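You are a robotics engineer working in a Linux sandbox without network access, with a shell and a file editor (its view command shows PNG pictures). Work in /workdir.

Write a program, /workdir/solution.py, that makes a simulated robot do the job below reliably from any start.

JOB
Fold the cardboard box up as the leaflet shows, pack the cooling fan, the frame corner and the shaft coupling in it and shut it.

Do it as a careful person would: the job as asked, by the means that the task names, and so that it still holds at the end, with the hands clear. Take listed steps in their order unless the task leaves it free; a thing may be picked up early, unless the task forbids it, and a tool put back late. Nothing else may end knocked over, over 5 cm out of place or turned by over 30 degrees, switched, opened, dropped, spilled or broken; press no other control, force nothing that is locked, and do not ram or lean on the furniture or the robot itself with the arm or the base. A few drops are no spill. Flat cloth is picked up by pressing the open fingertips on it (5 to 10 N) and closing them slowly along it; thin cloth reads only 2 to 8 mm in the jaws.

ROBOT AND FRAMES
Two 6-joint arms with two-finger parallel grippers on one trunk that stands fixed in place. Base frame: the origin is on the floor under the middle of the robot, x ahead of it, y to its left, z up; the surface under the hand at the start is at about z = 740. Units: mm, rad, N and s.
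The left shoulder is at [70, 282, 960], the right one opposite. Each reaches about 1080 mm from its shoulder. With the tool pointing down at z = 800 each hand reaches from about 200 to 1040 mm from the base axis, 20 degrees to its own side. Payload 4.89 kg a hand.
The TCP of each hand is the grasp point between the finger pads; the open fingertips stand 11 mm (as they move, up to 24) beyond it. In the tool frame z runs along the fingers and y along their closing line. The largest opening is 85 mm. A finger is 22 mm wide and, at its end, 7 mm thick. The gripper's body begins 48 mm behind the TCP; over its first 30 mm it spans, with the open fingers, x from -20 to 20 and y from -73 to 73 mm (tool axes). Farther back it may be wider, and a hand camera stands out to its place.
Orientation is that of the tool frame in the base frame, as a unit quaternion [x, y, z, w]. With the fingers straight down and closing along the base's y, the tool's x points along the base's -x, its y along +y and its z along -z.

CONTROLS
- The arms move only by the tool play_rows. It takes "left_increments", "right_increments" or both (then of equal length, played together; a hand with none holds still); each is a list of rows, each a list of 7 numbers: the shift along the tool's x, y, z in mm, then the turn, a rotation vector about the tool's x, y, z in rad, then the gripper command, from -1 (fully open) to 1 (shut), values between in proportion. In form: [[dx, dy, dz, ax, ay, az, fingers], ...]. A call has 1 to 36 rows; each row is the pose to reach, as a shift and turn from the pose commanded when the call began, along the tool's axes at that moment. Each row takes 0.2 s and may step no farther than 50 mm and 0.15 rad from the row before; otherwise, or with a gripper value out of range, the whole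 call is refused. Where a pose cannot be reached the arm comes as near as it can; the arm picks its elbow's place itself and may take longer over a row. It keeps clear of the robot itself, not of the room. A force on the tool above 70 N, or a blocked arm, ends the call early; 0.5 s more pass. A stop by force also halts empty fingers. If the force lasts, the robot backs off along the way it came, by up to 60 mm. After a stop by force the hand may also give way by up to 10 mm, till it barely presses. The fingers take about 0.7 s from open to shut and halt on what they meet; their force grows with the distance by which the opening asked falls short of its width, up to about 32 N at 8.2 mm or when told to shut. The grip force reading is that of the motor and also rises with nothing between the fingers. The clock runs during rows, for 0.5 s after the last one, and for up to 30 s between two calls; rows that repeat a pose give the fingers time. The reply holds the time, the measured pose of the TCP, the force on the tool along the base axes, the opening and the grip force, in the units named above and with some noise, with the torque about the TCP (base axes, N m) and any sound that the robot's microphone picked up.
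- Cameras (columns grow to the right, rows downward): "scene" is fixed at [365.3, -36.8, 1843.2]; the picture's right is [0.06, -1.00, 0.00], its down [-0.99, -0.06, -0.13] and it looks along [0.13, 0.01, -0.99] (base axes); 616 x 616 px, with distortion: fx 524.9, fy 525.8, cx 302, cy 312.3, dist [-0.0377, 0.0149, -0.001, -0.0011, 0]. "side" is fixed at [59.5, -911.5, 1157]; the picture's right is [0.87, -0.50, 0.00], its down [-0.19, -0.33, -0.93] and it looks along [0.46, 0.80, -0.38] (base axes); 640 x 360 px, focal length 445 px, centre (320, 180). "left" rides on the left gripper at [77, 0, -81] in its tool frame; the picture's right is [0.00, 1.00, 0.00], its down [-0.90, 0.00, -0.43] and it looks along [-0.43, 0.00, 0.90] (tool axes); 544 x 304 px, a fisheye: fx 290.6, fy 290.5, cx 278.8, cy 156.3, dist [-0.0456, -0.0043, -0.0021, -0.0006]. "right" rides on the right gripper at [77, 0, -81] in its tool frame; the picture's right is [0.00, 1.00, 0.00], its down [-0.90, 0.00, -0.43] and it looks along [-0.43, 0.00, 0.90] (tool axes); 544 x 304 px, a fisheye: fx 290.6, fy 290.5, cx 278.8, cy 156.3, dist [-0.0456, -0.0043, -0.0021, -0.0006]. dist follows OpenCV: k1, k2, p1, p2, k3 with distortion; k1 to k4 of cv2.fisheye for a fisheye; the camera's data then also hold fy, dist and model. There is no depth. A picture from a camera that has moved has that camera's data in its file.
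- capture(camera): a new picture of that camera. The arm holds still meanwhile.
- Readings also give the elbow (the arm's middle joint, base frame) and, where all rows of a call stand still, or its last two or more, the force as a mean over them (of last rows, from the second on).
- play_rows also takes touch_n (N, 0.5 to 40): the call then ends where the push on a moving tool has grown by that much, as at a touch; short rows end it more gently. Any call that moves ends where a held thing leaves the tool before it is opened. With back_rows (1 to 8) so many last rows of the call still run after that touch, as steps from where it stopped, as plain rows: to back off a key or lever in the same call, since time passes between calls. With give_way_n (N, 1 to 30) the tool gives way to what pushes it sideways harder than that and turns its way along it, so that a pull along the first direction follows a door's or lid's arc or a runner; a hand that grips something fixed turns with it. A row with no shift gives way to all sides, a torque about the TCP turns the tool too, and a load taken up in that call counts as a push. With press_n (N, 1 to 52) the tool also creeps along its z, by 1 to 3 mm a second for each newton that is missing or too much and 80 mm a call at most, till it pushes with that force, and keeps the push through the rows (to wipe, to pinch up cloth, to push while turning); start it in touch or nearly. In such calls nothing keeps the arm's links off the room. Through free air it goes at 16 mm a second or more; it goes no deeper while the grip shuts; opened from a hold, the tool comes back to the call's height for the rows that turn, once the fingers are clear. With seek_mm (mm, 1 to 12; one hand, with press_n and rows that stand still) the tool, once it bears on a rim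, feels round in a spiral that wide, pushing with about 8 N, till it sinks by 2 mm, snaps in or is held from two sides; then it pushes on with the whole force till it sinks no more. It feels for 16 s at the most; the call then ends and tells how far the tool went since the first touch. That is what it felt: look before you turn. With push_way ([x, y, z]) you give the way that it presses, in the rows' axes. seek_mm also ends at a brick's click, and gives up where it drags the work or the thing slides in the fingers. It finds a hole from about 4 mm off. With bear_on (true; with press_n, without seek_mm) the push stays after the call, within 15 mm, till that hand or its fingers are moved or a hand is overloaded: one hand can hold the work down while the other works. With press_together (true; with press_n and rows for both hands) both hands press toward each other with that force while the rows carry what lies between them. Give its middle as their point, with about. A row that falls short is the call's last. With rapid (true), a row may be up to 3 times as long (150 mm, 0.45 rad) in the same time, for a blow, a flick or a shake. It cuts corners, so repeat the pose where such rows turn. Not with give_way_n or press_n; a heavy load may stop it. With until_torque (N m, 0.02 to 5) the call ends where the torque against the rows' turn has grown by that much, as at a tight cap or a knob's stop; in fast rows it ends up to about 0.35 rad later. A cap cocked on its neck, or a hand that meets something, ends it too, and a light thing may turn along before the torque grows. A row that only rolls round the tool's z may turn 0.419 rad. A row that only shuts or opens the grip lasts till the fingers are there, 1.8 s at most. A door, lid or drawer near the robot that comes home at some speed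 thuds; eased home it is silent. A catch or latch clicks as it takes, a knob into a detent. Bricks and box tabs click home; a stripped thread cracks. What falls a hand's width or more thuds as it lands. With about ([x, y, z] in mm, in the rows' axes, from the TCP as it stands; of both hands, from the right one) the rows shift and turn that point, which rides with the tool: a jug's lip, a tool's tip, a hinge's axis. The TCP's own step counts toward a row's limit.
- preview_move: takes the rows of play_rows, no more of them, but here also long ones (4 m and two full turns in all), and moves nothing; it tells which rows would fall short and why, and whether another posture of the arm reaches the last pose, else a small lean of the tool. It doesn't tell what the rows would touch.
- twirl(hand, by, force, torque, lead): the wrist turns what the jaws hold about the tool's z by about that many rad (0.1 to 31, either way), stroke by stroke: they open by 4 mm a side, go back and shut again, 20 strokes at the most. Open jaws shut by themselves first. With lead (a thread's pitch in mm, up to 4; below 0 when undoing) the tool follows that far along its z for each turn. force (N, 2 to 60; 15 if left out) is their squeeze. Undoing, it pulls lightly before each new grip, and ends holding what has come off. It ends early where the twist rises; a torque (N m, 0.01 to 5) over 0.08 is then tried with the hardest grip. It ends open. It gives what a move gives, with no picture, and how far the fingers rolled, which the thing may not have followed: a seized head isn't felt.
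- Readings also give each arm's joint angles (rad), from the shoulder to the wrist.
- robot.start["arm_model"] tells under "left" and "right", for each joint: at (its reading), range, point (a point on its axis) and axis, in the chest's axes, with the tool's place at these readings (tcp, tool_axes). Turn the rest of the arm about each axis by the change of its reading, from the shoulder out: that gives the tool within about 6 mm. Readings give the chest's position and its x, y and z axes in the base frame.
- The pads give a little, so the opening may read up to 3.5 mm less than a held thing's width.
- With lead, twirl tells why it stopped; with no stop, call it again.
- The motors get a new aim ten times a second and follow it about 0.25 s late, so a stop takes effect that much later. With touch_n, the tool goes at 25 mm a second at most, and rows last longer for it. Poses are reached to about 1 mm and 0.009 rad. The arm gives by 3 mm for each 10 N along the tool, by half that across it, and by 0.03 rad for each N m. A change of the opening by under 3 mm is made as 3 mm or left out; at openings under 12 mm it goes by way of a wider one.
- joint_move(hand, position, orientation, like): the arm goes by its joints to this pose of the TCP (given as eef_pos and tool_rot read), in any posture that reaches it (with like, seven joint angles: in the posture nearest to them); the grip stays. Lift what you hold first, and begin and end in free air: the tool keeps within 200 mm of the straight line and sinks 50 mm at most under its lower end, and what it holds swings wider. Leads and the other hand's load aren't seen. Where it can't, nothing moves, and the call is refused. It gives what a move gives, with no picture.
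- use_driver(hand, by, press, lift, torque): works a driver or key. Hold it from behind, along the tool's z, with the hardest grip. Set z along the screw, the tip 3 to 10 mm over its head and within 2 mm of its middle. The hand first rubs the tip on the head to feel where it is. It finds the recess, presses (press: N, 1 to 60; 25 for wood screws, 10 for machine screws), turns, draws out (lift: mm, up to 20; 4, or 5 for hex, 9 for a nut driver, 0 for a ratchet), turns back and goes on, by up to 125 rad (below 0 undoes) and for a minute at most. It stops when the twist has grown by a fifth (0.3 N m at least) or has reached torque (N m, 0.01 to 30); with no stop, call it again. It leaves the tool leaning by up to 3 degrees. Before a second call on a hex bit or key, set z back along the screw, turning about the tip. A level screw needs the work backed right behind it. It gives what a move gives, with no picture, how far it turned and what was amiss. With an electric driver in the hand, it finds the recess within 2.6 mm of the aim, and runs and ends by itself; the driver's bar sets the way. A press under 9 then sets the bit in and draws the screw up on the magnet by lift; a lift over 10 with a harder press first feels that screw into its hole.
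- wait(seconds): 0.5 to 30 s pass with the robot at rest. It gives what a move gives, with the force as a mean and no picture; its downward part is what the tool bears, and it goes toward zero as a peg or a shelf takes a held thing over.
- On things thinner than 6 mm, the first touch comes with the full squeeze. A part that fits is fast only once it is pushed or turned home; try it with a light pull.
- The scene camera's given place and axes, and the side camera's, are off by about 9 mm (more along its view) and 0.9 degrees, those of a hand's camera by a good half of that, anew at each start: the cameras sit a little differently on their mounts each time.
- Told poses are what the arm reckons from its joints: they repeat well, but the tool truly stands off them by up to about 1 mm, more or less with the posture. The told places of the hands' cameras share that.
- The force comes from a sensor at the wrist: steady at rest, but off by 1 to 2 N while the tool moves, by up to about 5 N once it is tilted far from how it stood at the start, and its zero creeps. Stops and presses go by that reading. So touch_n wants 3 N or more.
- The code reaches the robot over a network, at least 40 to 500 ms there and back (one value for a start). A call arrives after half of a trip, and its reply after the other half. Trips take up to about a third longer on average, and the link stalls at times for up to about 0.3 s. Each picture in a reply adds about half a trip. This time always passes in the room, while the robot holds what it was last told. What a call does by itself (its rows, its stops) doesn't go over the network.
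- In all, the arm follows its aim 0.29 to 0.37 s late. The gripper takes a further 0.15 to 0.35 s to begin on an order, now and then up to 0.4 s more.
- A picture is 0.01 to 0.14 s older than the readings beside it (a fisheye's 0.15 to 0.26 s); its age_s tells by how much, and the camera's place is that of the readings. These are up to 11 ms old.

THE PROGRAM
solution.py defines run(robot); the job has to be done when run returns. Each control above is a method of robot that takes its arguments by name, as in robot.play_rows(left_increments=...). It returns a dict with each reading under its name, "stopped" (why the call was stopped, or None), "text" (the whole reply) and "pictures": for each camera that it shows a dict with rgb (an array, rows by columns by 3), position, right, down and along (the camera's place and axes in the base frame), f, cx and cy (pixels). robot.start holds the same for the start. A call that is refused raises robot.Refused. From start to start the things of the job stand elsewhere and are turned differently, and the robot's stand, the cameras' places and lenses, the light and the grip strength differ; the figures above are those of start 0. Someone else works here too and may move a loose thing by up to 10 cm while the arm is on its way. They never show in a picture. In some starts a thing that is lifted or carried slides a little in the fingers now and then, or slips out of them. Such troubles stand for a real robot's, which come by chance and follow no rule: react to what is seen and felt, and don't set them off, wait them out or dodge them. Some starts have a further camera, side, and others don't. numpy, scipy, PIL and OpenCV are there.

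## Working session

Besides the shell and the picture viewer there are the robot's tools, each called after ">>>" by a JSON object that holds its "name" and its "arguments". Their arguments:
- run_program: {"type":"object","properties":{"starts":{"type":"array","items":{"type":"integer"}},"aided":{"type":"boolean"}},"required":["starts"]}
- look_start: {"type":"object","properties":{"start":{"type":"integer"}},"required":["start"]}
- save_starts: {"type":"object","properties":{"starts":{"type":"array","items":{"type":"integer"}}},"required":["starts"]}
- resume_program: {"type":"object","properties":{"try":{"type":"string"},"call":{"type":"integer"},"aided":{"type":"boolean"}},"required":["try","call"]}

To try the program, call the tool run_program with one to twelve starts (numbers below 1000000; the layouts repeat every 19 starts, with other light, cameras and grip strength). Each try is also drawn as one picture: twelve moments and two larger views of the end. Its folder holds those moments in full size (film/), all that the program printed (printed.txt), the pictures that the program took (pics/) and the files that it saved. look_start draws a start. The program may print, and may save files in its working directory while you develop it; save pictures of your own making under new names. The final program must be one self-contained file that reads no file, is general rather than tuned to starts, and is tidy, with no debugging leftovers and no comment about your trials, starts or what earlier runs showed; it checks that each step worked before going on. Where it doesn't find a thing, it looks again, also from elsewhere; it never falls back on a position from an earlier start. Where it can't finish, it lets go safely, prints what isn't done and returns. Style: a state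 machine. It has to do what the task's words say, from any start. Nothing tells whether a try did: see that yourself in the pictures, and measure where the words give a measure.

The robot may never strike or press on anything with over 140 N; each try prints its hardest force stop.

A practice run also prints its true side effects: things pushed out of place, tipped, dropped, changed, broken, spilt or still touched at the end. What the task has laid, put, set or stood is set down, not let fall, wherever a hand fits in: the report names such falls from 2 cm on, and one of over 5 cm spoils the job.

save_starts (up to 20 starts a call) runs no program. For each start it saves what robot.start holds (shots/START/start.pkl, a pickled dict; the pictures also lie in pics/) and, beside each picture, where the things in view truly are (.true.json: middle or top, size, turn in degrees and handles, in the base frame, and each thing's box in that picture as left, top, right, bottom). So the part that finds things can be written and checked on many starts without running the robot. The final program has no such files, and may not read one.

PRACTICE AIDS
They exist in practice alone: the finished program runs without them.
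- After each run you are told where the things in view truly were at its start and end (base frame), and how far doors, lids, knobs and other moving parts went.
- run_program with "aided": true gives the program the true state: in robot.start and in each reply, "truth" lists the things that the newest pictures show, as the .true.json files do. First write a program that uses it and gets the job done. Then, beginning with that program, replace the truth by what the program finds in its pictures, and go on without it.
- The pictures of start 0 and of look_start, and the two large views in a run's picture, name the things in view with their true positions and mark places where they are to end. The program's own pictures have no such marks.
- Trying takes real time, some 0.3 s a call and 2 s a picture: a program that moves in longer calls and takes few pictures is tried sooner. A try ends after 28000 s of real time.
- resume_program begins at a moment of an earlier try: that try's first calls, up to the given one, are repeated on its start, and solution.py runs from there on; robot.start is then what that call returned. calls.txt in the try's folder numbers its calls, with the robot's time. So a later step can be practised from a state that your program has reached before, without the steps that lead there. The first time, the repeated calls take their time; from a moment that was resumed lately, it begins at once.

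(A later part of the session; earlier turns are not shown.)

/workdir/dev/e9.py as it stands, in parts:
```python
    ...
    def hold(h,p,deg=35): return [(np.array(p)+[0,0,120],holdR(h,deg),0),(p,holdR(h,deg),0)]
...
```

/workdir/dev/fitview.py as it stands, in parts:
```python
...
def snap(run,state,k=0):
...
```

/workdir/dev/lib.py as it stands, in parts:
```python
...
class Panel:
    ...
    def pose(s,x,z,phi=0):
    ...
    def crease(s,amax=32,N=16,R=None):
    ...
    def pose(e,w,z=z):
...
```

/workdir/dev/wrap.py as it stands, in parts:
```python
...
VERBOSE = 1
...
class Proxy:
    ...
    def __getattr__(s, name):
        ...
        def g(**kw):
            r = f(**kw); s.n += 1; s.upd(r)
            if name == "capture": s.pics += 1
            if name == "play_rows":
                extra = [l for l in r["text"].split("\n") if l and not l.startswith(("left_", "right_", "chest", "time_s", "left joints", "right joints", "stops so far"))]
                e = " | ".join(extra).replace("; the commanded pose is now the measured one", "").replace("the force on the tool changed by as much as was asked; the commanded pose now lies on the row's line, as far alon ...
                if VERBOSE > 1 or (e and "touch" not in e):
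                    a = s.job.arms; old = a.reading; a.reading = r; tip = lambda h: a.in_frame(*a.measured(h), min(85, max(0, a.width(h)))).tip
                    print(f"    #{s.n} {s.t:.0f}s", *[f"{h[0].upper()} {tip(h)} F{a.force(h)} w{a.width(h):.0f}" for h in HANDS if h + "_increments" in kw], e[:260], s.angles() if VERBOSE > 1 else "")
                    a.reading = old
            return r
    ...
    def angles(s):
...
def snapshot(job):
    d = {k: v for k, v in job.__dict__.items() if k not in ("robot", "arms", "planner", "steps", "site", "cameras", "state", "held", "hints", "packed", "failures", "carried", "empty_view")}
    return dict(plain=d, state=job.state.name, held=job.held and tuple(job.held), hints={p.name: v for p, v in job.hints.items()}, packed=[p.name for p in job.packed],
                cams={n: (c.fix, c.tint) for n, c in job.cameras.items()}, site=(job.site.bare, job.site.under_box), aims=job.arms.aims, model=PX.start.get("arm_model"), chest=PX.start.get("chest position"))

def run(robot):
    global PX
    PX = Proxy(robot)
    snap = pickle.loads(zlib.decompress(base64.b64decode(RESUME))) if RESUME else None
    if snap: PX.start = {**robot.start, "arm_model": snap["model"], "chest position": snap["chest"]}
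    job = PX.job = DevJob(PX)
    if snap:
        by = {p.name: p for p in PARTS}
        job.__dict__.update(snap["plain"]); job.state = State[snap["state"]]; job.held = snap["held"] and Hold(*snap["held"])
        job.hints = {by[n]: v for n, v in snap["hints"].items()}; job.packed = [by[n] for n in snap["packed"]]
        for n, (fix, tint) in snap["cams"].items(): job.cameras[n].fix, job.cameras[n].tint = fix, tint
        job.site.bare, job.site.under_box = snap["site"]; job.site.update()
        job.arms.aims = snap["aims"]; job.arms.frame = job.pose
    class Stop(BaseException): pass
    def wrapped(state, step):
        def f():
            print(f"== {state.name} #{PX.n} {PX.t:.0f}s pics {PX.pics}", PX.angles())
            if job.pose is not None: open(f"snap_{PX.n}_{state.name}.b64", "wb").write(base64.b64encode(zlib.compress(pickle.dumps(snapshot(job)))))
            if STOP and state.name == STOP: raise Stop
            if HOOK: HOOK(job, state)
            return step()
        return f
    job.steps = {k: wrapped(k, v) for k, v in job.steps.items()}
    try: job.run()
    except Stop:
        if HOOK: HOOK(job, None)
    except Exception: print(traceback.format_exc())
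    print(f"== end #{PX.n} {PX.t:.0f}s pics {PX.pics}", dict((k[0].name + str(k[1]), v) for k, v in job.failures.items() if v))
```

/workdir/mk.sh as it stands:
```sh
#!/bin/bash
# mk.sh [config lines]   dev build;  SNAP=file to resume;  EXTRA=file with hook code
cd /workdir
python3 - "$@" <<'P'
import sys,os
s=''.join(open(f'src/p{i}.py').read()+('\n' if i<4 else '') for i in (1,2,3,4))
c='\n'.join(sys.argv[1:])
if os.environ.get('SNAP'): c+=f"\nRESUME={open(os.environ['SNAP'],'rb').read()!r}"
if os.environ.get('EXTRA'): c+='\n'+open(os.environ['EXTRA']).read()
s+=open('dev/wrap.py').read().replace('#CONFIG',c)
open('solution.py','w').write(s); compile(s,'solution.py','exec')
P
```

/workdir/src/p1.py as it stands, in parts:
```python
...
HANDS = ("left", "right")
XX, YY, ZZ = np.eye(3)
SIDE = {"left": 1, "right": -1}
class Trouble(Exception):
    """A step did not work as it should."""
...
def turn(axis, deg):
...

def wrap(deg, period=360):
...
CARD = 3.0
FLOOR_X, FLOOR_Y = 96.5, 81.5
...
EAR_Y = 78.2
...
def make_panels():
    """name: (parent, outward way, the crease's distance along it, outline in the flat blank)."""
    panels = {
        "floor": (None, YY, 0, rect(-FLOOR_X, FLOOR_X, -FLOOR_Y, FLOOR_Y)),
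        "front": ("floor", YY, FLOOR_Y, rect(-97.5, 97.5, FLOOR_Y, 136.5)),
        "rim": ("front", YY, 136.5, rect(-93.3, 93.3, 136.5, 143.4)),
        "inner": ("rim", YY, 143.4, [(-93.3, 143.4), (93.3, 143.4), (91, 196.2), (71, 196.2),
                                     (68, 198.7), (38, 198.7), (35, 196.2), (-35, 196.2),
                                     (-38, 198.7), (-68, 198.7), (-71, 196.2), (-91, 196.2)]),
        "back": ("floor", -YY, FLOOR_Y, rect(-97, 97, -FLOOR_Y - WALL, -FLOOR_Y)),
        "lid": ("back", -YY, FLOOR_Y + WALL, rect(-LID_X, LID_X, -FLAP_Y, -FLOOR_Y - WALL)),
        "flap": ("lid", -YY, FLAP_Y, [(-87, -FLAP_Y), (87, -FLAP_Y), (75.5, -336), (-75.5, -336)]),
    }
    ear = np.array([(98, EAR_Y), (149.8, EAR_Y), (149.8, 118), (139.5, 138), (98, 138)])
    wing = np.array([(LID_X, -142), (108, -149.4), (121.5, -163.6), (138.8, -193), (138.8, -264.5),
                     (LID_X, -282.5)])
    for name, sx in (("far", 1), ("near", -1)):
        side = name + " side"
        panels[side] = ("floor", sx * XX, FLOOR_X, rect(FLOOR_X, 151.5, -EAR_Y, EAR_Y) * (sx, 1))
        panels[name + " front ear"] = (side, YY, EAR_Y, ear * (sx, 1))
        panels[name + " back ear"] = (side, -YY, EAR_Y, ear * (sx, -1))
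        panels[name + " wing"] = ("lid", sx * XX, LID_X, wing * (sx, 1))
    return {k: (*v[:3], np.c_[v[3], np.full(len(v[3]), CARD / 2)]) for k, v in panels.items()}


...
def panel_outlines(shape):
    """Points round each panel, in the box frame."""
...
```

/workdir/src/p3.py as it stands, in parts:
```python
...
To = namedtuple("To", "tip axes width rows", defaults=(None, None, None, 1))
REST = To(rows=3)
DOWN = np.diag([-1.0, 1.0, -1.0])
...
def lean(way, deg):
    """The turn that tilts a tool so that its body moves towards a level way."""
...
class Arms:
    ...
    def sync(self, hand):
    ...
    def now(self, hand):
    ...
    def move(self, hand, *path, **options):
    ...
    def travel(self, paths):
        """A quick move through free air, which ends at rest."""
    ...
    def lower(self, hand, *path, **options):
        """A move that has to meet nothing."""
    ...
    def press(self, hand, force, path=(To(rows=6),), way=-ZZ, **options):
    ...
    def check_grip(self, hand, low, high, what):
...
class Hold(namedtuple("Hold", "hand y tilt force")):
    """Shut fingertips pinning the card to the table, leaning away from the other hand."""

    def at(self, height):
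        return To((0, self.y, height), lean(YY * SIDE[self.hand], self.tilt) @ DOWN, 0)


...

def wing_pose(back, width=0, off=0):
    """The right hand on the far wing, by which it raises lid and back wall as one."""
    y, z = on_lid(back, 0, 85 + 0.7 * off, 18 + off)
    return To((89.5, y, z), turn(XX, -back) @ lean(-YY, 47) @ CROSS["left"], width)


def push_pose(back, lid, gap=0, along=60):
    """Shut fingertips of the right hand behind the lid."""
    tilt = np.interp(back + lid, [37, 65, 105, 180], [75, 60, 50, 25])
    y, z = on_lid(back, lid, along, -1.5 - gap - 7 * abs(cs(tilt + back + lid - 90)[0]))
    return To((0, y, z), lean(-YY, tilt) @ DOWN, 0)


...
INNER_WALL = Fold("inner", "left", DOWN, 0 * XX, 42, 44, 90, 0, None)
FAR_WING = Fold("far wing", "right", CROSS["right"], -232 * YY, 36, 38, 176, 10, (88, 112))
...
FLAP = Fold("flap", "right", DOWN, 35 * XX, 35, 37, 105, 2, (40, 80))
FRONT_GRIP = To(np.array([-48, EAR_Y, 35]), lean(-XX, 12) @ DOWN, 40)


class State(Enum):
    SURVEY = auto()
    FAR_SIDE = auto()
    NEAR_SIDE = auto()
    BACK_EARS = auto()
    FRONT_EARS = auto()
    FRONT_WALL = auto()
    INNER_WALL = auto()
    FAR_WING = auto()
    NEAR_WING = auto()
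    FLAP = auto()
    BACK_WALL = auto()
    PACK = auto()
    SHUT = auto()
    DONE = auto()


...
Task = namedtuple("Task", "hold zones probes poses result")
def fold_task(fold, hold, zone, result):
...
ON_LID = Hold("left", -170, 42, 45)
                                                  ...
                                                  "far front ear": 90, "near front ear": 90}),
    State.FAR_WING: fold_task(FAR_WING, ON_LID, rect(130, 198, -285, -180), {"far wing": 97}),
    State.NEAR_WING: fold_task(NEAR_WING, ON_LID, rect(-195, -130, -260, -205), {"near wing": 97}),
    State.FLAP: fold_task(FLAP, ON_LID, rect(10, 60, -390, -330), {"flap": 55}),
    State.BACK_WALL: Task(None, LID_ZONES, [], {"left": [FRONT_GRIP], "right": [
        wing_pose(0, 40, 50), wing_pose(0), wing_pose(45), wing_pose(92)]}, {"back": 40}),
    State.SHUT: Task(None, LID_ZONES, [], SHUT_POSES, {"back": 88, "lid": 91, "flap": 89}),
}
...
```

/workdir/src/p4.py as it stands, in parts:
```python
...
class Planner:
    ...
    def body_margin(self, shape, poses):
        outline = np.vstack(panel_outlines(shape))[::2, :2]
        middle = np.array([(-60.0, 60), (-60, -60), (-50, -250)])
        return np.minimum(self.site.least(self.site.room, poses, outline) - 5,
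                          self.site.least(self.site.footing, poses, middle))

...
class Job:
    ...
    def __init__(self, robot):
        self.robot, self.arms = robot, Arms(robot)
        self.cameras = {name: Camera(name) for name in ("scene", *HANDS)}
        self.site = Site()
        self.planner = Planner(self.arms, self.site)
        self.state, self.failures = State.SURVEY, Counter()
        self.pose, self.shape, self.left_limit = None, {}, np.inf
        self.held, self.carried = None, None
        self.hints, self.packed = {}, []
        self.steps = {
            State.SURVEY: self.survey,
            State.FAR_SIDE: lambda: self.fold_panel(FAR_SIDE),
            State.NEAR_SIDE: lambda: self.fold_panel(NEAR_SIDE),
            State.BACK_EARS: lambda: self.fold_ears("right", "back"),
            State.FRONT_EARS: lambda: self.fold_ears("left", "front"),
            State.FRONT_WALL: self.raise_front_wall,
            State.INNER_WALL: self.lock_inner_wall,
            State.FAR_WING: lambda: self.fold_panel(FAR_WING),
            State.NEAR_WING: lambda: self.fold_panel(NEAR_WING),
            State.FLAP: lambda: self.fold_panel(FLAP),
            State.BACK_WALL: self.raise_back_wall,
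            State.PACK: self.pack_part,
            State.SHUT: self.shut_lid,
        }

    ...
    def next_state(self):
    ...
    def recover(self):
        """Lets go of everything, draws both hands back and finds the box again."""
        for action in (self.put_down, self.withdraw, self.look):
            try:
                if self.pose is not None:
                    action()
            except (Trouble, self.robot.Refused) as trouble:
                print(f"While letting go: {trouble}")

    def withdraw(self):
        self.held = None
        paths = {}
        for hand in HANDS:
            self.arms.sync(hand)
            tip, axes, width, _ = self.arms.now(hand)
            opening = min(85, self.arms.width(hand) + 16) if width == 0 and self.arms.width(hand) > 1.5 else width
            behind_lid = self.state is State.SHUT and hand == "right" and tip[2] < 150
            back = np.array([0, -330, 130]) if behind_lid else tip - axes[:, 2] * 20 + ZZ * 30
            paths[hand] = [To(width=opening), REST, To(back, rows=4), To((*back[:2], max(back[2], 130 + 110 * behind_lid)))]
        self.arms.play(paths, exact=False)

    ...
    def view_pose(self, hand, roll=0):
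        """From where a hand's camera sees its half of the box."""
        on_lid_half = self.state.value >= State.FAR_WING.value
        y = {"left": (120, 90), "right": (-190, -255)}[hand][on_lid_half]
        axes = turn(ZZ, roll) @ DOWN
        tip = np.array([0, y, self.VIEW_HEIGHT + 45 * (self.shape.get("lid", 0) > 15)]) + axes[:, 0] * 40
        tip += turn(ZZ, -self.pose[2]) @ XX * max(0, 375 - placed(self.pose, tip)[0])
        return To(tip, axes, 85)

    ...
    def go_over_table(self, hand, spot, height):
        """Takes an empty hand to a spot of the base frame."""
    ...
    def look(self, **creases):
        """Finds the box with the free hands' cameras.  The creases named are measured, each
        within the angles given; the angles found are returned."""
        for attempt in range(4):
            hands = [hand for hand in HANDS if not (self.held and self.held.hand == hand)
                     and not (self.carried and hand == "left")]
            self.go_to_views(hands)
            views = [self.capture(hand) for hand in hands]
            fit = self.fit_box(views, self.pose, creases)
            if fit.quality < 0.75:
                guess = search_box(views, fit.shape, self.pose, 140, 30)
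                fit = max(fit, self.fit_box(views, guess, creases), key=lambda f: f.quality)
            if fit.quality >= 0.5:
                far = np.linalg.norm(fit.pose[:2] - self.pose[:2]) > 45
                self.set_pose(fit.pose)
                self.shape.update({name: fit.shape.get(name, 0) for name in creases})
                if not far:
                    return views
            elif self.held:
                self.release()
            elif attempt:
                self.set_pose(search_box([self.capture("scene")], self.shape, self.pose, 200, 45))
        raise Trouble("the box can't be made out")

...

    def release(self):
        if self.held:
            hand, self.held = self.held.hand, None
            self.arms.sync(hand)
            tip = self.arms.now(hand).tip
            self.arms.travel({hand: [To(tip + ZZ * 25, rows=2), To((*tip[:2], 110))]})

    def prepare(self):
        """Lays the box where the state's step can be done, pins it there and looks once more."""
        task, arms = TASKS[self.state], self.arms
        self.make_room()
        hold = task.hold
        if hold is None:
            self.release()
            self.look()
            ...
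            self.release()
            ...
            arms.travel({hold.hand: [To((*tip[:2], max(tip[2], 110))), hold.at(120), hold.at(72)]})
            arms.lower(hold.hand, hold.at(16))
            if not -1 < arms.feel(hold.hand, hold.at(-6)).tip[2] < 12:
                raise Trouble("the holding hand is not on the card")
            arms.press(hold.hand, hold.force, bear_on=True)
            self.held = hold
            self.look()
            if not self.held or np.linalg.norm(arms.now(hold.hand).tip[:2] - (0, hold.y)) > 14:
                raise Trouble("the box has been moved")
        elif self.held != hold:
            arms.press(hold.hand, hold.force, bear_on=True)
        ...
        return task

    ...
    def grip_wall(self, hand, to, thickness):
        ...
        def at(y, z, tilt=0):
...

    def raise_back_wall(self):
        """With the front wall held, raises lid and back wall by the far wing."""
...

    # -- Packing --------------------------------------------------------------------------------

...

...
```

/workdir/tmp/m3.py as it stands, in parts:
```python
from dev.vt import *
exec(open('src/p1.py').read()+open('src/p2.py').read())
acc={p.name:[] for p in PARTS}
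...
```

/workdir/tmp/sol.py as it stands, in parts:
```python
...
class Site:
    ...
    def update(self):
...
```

View /workdir/tmp/a.png

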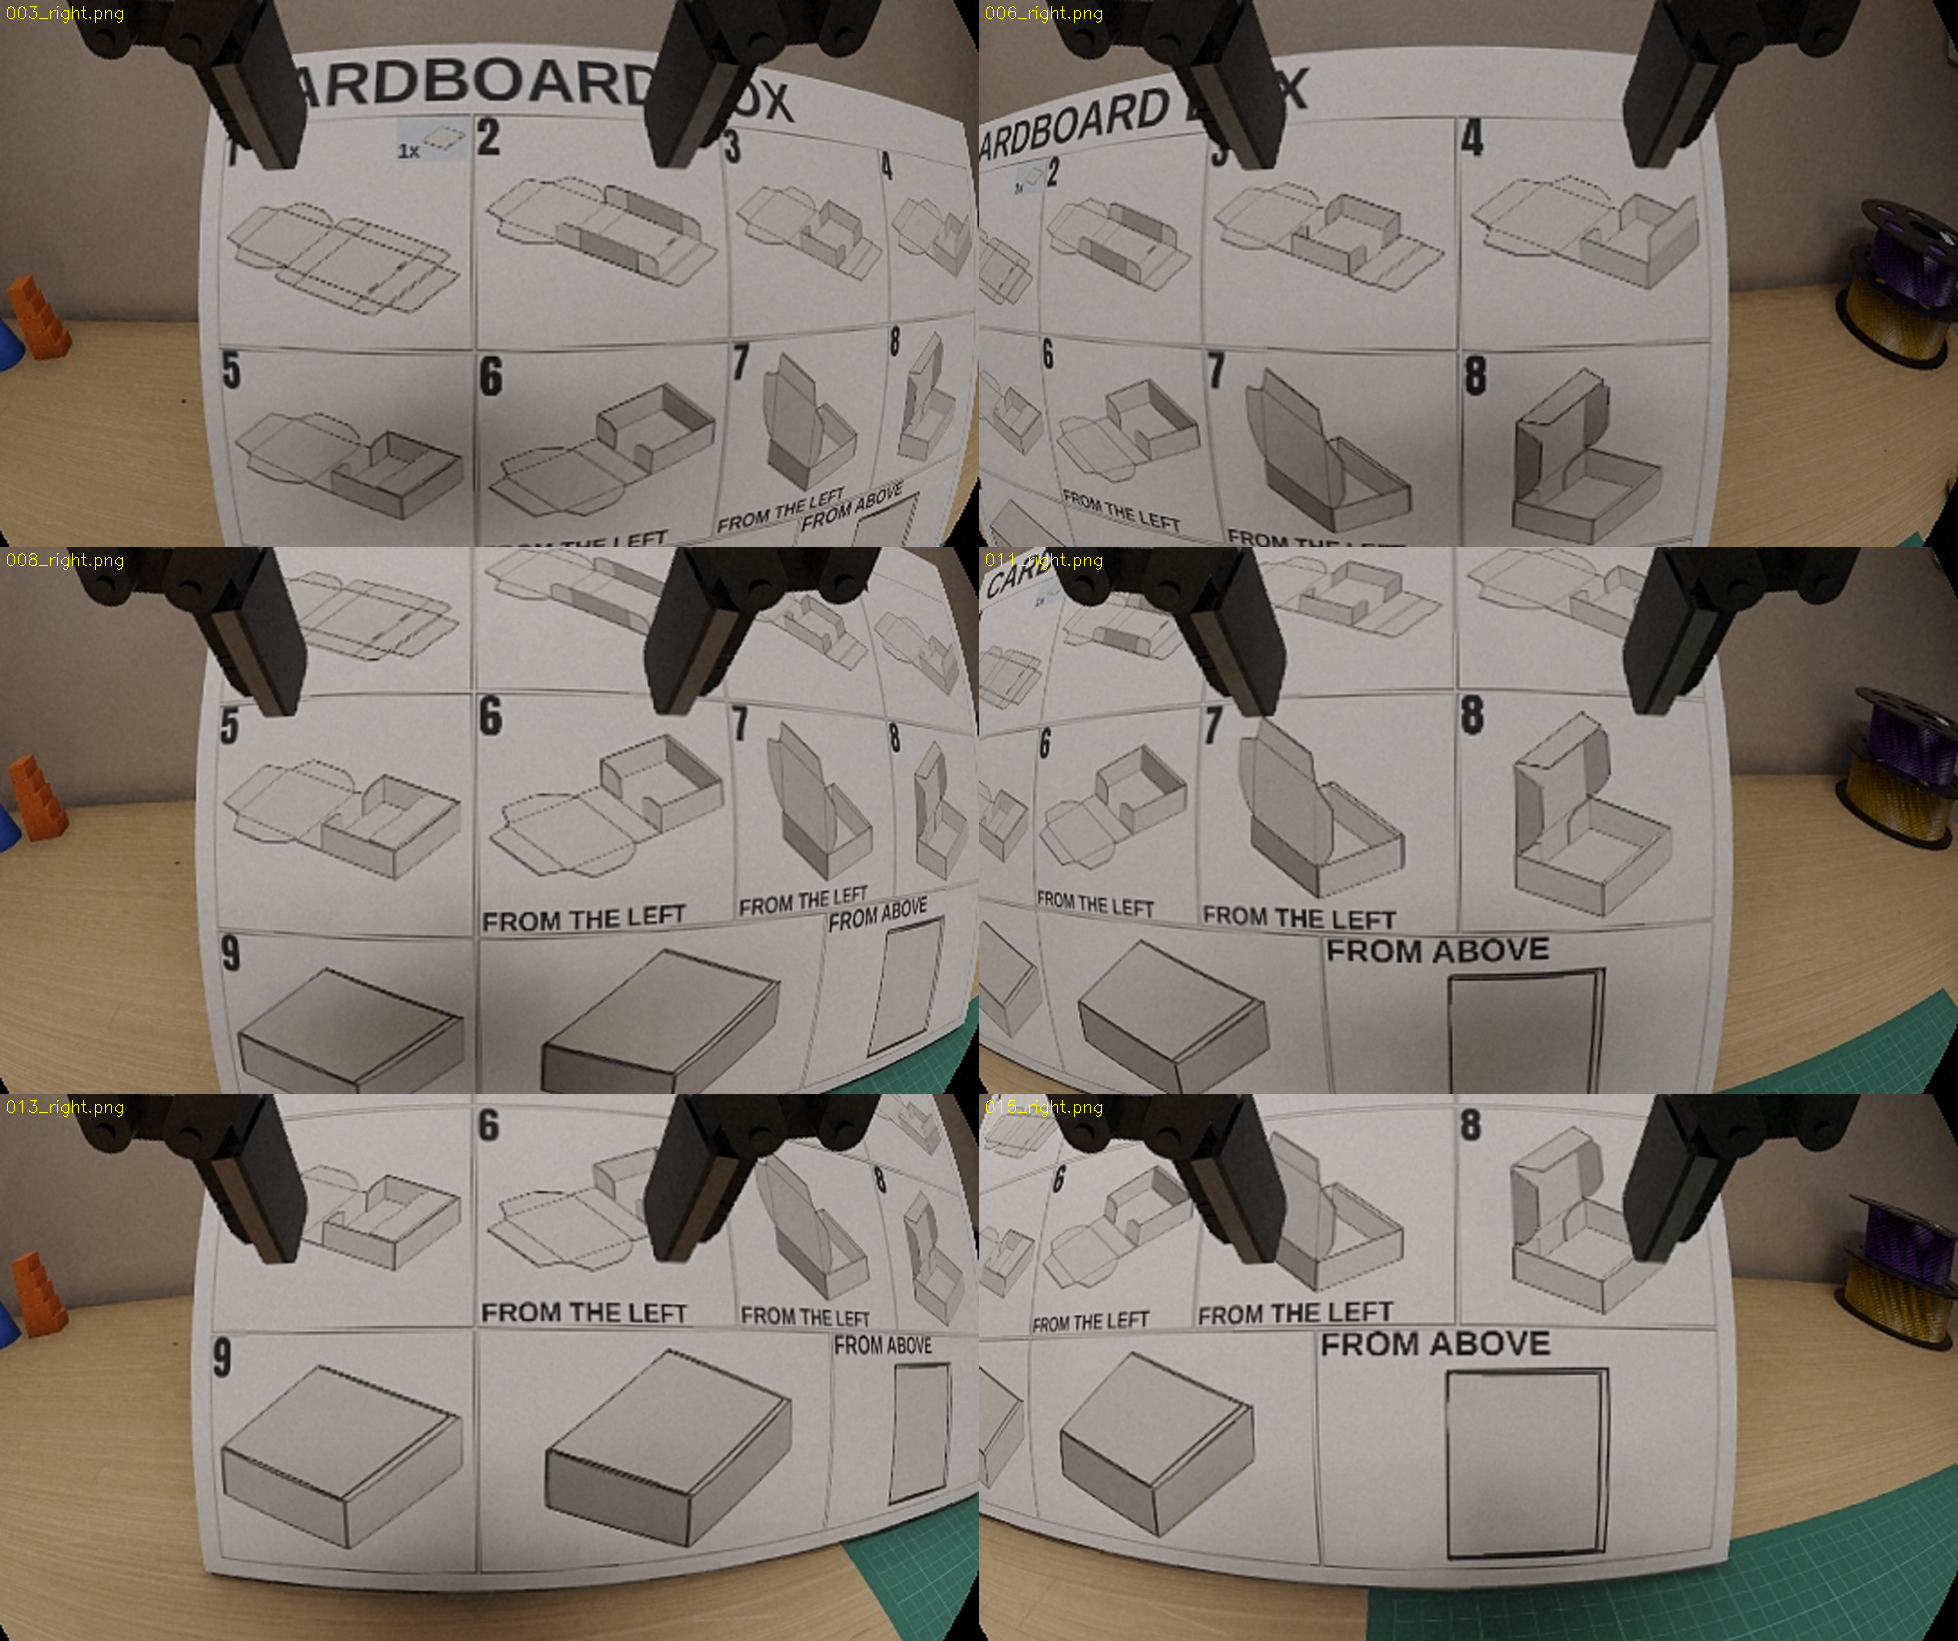

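```bash
cd /workdir && mkdir -p bak && cp -r src bak/src_8before7 && python3 - <<'P'
s=open('src/p1.py').read()
s=s.replace('"floor": (None, YY, 0, rect','"floor": (None, YY, -FLOOR_Y, rect').replace('"back": ("floor", -YY,','"back": (None, -YY,')
s=s.replace('''    """name: (parent, outward way, the crease's distance along it, outline in the flat blank)."""''','''    """name: (parent, outward way, the crease's distance along it, outline in the flat blank).

    Floor and back wall have the table for a parent: either may rise about the crease between them."""''')
open('src/p1.py','w').write(s)

s=open('src/p3.py').read()
s=s.replace('''    def at(self, height):
        return To((0, self.y, height), lean(YY * SIDE[self.hand], self.tilt) @ DOWN, 0)
''','''    def at(self, height, rows=1):
        """So high above the spot; a spot on the lid rises in an arc about the back wall's crease."""
        y = self.y
        if y < -FLOOR_Y:
            y = -FLOOR_Y - np.sqrt(max((y + FLOOR_Y) ** 2 - height**2, 0))
        return To(np.array([0, y, height]), lean(YY * SIDE[self.hand], self.tilt) @ DOWN, 0, rows)
''')
a=s.index("def wing_pose"); b=s.index("def push_pose")
s=s[:a]+'''def tipping_pose(angle, width=0):
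    """Fingers astride the doubled front wall, with the floor tipped up about its back edge."""
    R, hinge = turn(XX, angle), np.array([0, -FLOOR_Y, CARD / 2])
    return To(hinge + R @ ((0, EAR_Y, 35) - hinge), R @ DOWN, width)


'''+s[b:]
s=s.replace("FRONT_GRIP = To(np.array([-48, EAR_Y, 35]), lean(-XX, 12) @ DOWN, 40)\n","")
s=s.replace("    BACK_WALL = auto()\n","").replace("    FAR_WING = auto()\n","    BACK_WALL = auto()\n    FAR_WING = auto()\n")
a=s.index("    State.BACK_WALL: Task("); b=s.index("    State.SHUT: Task(")
s=s[:a]+s[b:]
s=s.replace("    State.FAR_WING: fold_task(","""    State.BACK_WALL: Task(None, [], [], {"right": [tipping_pose(a) for a in (0, 30, 60, 90)]}, {"back": 38}),
    State.FAR_WING: fold_task(""")
open('src/p3.py','w').write(s)

s=open('src/p4.py').read()
s=s.replace("            State.BACK_WALL: self.raise_back_wall,\n","").replace("            State.FAR_WING: lambda","            State.BACK_WALL: self.fold_back_wall,\n            State.FAR_WING: lambda")
s=s.replace("outline = np.vstack(panel_outlines(shape))[::2, :2]",'outline = np.vstack(panel_outlines({**shape, "floor": 0, "back": 0}))[::2, :2]')
a=s.index("    def release(self):"); b=s.index("    def prepare(self):")
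s=s[:a]+'''    def release(self):
        if self.held:
            hold, self.held = self.held, None
            self.arms.sync(hold.hand)
            off = (self.arms.now(hold.hand).tip - hold.at(0).tip) * (1, 1, 0)
            path = [hold.at(height, 2) for height in (16, 30, 45, 60, 75, 120)]
            self.arms.travel({hold.hand: [to._replace(tip=to.tip + off) for to in path]})
            if hold is ON_LID:
                self.shape.update(back=self.shape.pop("floor"))

'''+s[b:]
s=s.replace('''            arms.lower(hold.hand, hold.at(16))
            if not -1 <''','''            self.held = hold
            if hold is ON_LID:
                self.shape.update(floor=self.shape.pop("back"))
            arms.lower(hold.hand, hold.at(55), hold.at(35), hold.at(16))
            if not -1 <''').replace('''            arms.press(hold.hand, hold.force, bear_on=True)
            self.held = hold
            self.look()
            if not self.held''','''            arms.press(hold.hand, hold.force, bear_on=True)
            self.look()
            if not self.held''')
s=s.replace("for action in (self.put_down, self.withdraw, self.look):","for action in (self.put_down, self.withdraw, self.release, self.look):")
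s=s.replace('''        self.held = None
        paths = {}
        for hand in HANDS:
            self.arms.sync(hand)''','''        paths = {}
        for hand in self.free_hands():
            self.arms.sync(hand)''')
s=s.replace('''            hands = [hand for hand in HANDS if not (self.held and self.held.hand == hand)
                     and not (self.carried and hand == "left")]
''','''            hands = self.free_hands()
''')
s=s.replace('''    def withdraw(self):''','''    def free_hands(self):
        busy = self.held.hand if self.held else "left" if self.carried else None
        return [hand for hand in HANDS if hand != busy]

    def withdraw(self):''')
a=s.index("    def raise_back_wall(self):"); b=s.index("    # -- Packing")
s=s[:a]+'''    def fold_back_wall(self):
        """Tips the box on to its back wall, which the table folds square, and stands it up again."""
        arms, hand = self.arms, "right"
        task = self.prepare()
        self.go_over_table("left", (450, self.pose[1] + 380), self.VIEW_HEIGHT)
        self.grip_wall(hand, tipping_pose(0, 40), 10)
        arc = [tipping_pose(angle) for angle in np.linspace(0, 90, 21)]
        arms.move(hand, *arc[1:], To(rows=15))
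        arms.check_grip(hand, 7, 14, "front wall")
        arms.move(hand, *arc[-2::-1], REST, To(width=35), REST, To((0, EAR_Y, 110)), To((0, 0, 235)))
        self.shape.update(task.result)
        self.look(back=(0, 90))
        if self.shape["back"] < 20:
            raise Trouble("the back wall has not come up")
        return self.next_state()

'''+s[b:]
s=s.replace("on_lid_half = self.state.value >= State.FAR_WING.value","on_lid_half = self.state.value >= State.BACK_WALL.value")
s=s.replace('''        paths = {}
        for hand in hands:
            here, there''','''        paths = {}
        for hand in hands:
            here, there''')
open('src/p4.py','w').write(s)
s=open('dev/wrap.py').read()
s=s.replace('job.held = snap["held"] and Hold(*snap["held"])','job.held = snap["held"] and (ON_LID if tuple(snap["held"]) == tuple(ON_LID) else Hold(*snap["held"]))')
s=s.replace('job.arms.aims = snap["aims"];','job.arms.aims = snap["aims"]; job.arms.clicks = snap.get("clicks", 2 * (job.state.value > State.INNER_WALL.value));').replace('aims=job.arms.aims,','aims=job.arms.aims, clicks=job.arms.clicks,')
s=s.replace("""s.angles() if VERBOSE > 1 else "")""","""s.angles() if VERBOSE > 1 else "", f"tilt {s.T['cardboard box']['tilt']}" if s.T.get("cardboard box", {}).get("tilt") else "")""")
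open('dev/wrap.py','w').write(s)
P
cat > dev/x4.py <<'P'
STOP='PACK'
def HOOK(job,state):
    if state is State.FAR_WING and 'back' not in job.shape and 'floor' not in job.shape:
        job.state=State.BACK_WALL; job.state=job.fold_back_wall()
P
SNAP=runs/033_start9/snap_136_FAR_WING.b64 EXTRA=dev/x4.py ./mk.sh "VERBOSE=2"
```

```text
(no output)
```

```bash
cd /workdir && python3 - <<'P'
s=open('src/p4.py').read()
s=s.replace('''            off = (self.arms.now(hold.hand).tip - hold.at(0).tip) * (1, 1, 0)
            path = [hold.at(height, 2) for height in (16, 30, 45, 60, 75, 120)]
            self.arms.travel({hold.hand: [to._replace(tip=to.tip + off) for to in path]})
''','''            tip = self.arms.now(hold.hand).tip
            path = [To(tip + hold.at(tip[2] + rise) .tip - hold.at(tip[2]).tip, rows=2) for rise in (12, 26, 40, 55, 70, 115)]
            self.arms.travel({hold.hand: path})
'''.replace(") .tip",").tip"))
open('src/p4.py','w').write(s)
s=open('src/p3.py').read()
s=s.replace("def at(self, height, rows=1):","def at(self, height):").replace("@ DOWN, 0, rows)\n\n\nclass Fold","@ DOWN, 0)\n\n\nclass Fold")
open('src/p3.py','w').write(s)
P
SNAP=runs/033_start9/snap_136_FAR_WING.b64 EXTRA=dev/x4.py ./mk.sh "VERBOSE=2"
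```

```text
(no output)
```

>>> {"name": "resume_program", "arguments": {"try": "033_start9", "call": 136, "aided": true}}

```text
start 9: the program ran to its end; ended at 639 s after 180 calls; force stops 0; side effects: spares lid is still touched; picture: runs/039_start9/film.png
truly, at the start (base frame, mm): cardboard box middle [420.0, -55.0, 741.0], turned -179.0 degrees; cooling fan middle [543.0, 267.0, 758.0], turned -118.0 degrees; cardboard box inside top [420.0, -57.0, 743.0], turned -179.0 degrees; frame corner middle [472.0, 315.0, 762.0], turned -132.0 degrees; shaft coupling middle [402.0, 363.0, 763.0], turned -124.0 degrees; cardboard box leaflet middle [707.0, -160.0, 873.0], turned -89.0 degrees; cardboard box left side middle [544.0, -52.0, 741.0], turned to 0.0 degrees (shut 90.0, open 0.0); cardboard box left front ear middle [541.0, 56.0, 741.0], turned to -0.0 degrees (shut 90.0, open 0.0); cardboard box left back ear middle [547.0, -160.0, 741.0], turned to 0.0 degrees (shut 90.0, open 0.0); spares board middle [472.0, 315.0, 744.0], turned -124.0 degrees; cardboard box front wall middle [417.0, 54.0, 741.0], turned to -0.0 degrees (shut 90.0, open 0.0); cardboard box wall top middle [416.0, 85.0, 741.0], turned to -0.0 degrees (shut 90.0, open 0.0); cardboard box inner wall middle [415.0, 115.0, 741.0], turned to -0.0 degrees (shut 90.0, open 0.0); cardboard box back wall middle [423.0, -164.0, 741.0], turned to -0.0 degrees (shut 90.0, open 0.0); cardboard box left lid wing middle [539.0, -269.0, 741.0], turned to 0.0 degrees (shut 90.0, open 0.0); cardboard box right side middle [296.0, -58.0, 741.0], turned to 0.0 degrees (shut 90.0, open 0.0)
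truly, at the end (base frame, mm): cardboard box middle [381.0, -283.0, 763.0], turned -180.0 degrees; cooling fan middle [543.0, 267.0, 758.0], turned -118.0 degrees; cardboard box inside top [381.0, -285.0, 764.0], turned -180.0 degrees; frame corner middle [472.0, 315.0, 762.0], turned -132.0 degrees; shaft coupling middle [402.0, 363.0, 763.0], turned -124.0 degrees; cardboard box back wall middle [381.0, -389.0, 741.0], turned to 15.3 degrees (shut 90.0, open 0.0); cardboard box lid middle [381.0, -493.0, 741.0], turned to 0.2 degrees (shut 90.0, open 0.0); cardboard box left back ear middle [448.0, -368.0, 768.0], turned to 83.8 degrees (shut 90.0, open 0.0); cardboard box right back ear middle [313.0, -368.0, 768.0], turned to 83.6 degrees (shut 90.0, open 0.0); cardboard box left lid wing middle [471.0, -496.0, 763.0], turned to 93.6 degrees (shut 90.0, open 0.0); cardboard box right lid wing middle [290.0, -496.0, 763.0], turned to 93.1 degrees (shut 90.0, open 0.0); cardboard box lid flap middle [381.0, -583.0, 760.0], turned to 54.7 degrees (shut 90.0, open 0.0); cardboard box left side middle [477.0, -290.0, 790.0], turned to 89.7 degrees (shut 90.0, open 0.0); cardboard box right side middle [284.0, -290.0, 790.0], turned to 89.7 degrees (shut 90.0, open 0.0); cardboard box inner wall middle [381.0, -218.0, 810.0], turned to 90.9 degrees (shut 90.0, open 0.0); cardboard box wall top middle [381.0, -222.0, 837.0], turned to 88.4 degrees (shut 90.0, open 0.0)
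truly, parts that move: cardboard box left side turns from 90 (shut) to 0 (open) degrees: 0 at the start, 0 to 153.9 on the way, 89.7 at the end; cardboard box left front ear turns from 90 (shut) to 0 (open) degrees: -0 at the start, -60.5 to 157.5 on the way, 89.6 at the end; cardboard box left back ear turns from 90 (shut) to 0 (open) degrees: 0 at the start, -60.5 to 157.2 on the way, 83.8 at the end; cardboard box front wall turns from 90 (shut) to 0 (open) degrees: -0 at the start, -0 to 90.5 on the way, 89.5 at the end; cardboard box wall top turns from 90 (shut) to 0 (open) degrees: -0 at the start, -0 to 97.7 on the way, 88.4 at the end; cardboard box inner wall turns from 90 (shut) to 0 (open) degrees: -0 at the start, -0 to 108.3 on the way, 90.9 at the end; cardboard box back wall turns from 90 (shut) to 0 (open) degrees: -0 at the start, -0.2 to 88.4 on the way, 15.3 at the end; cardboard box left lid wing turns from 90 (shut) to 0 (open) degrees: 0 at the start, 0 to 93.8 on the way, 93.6 at the end
```

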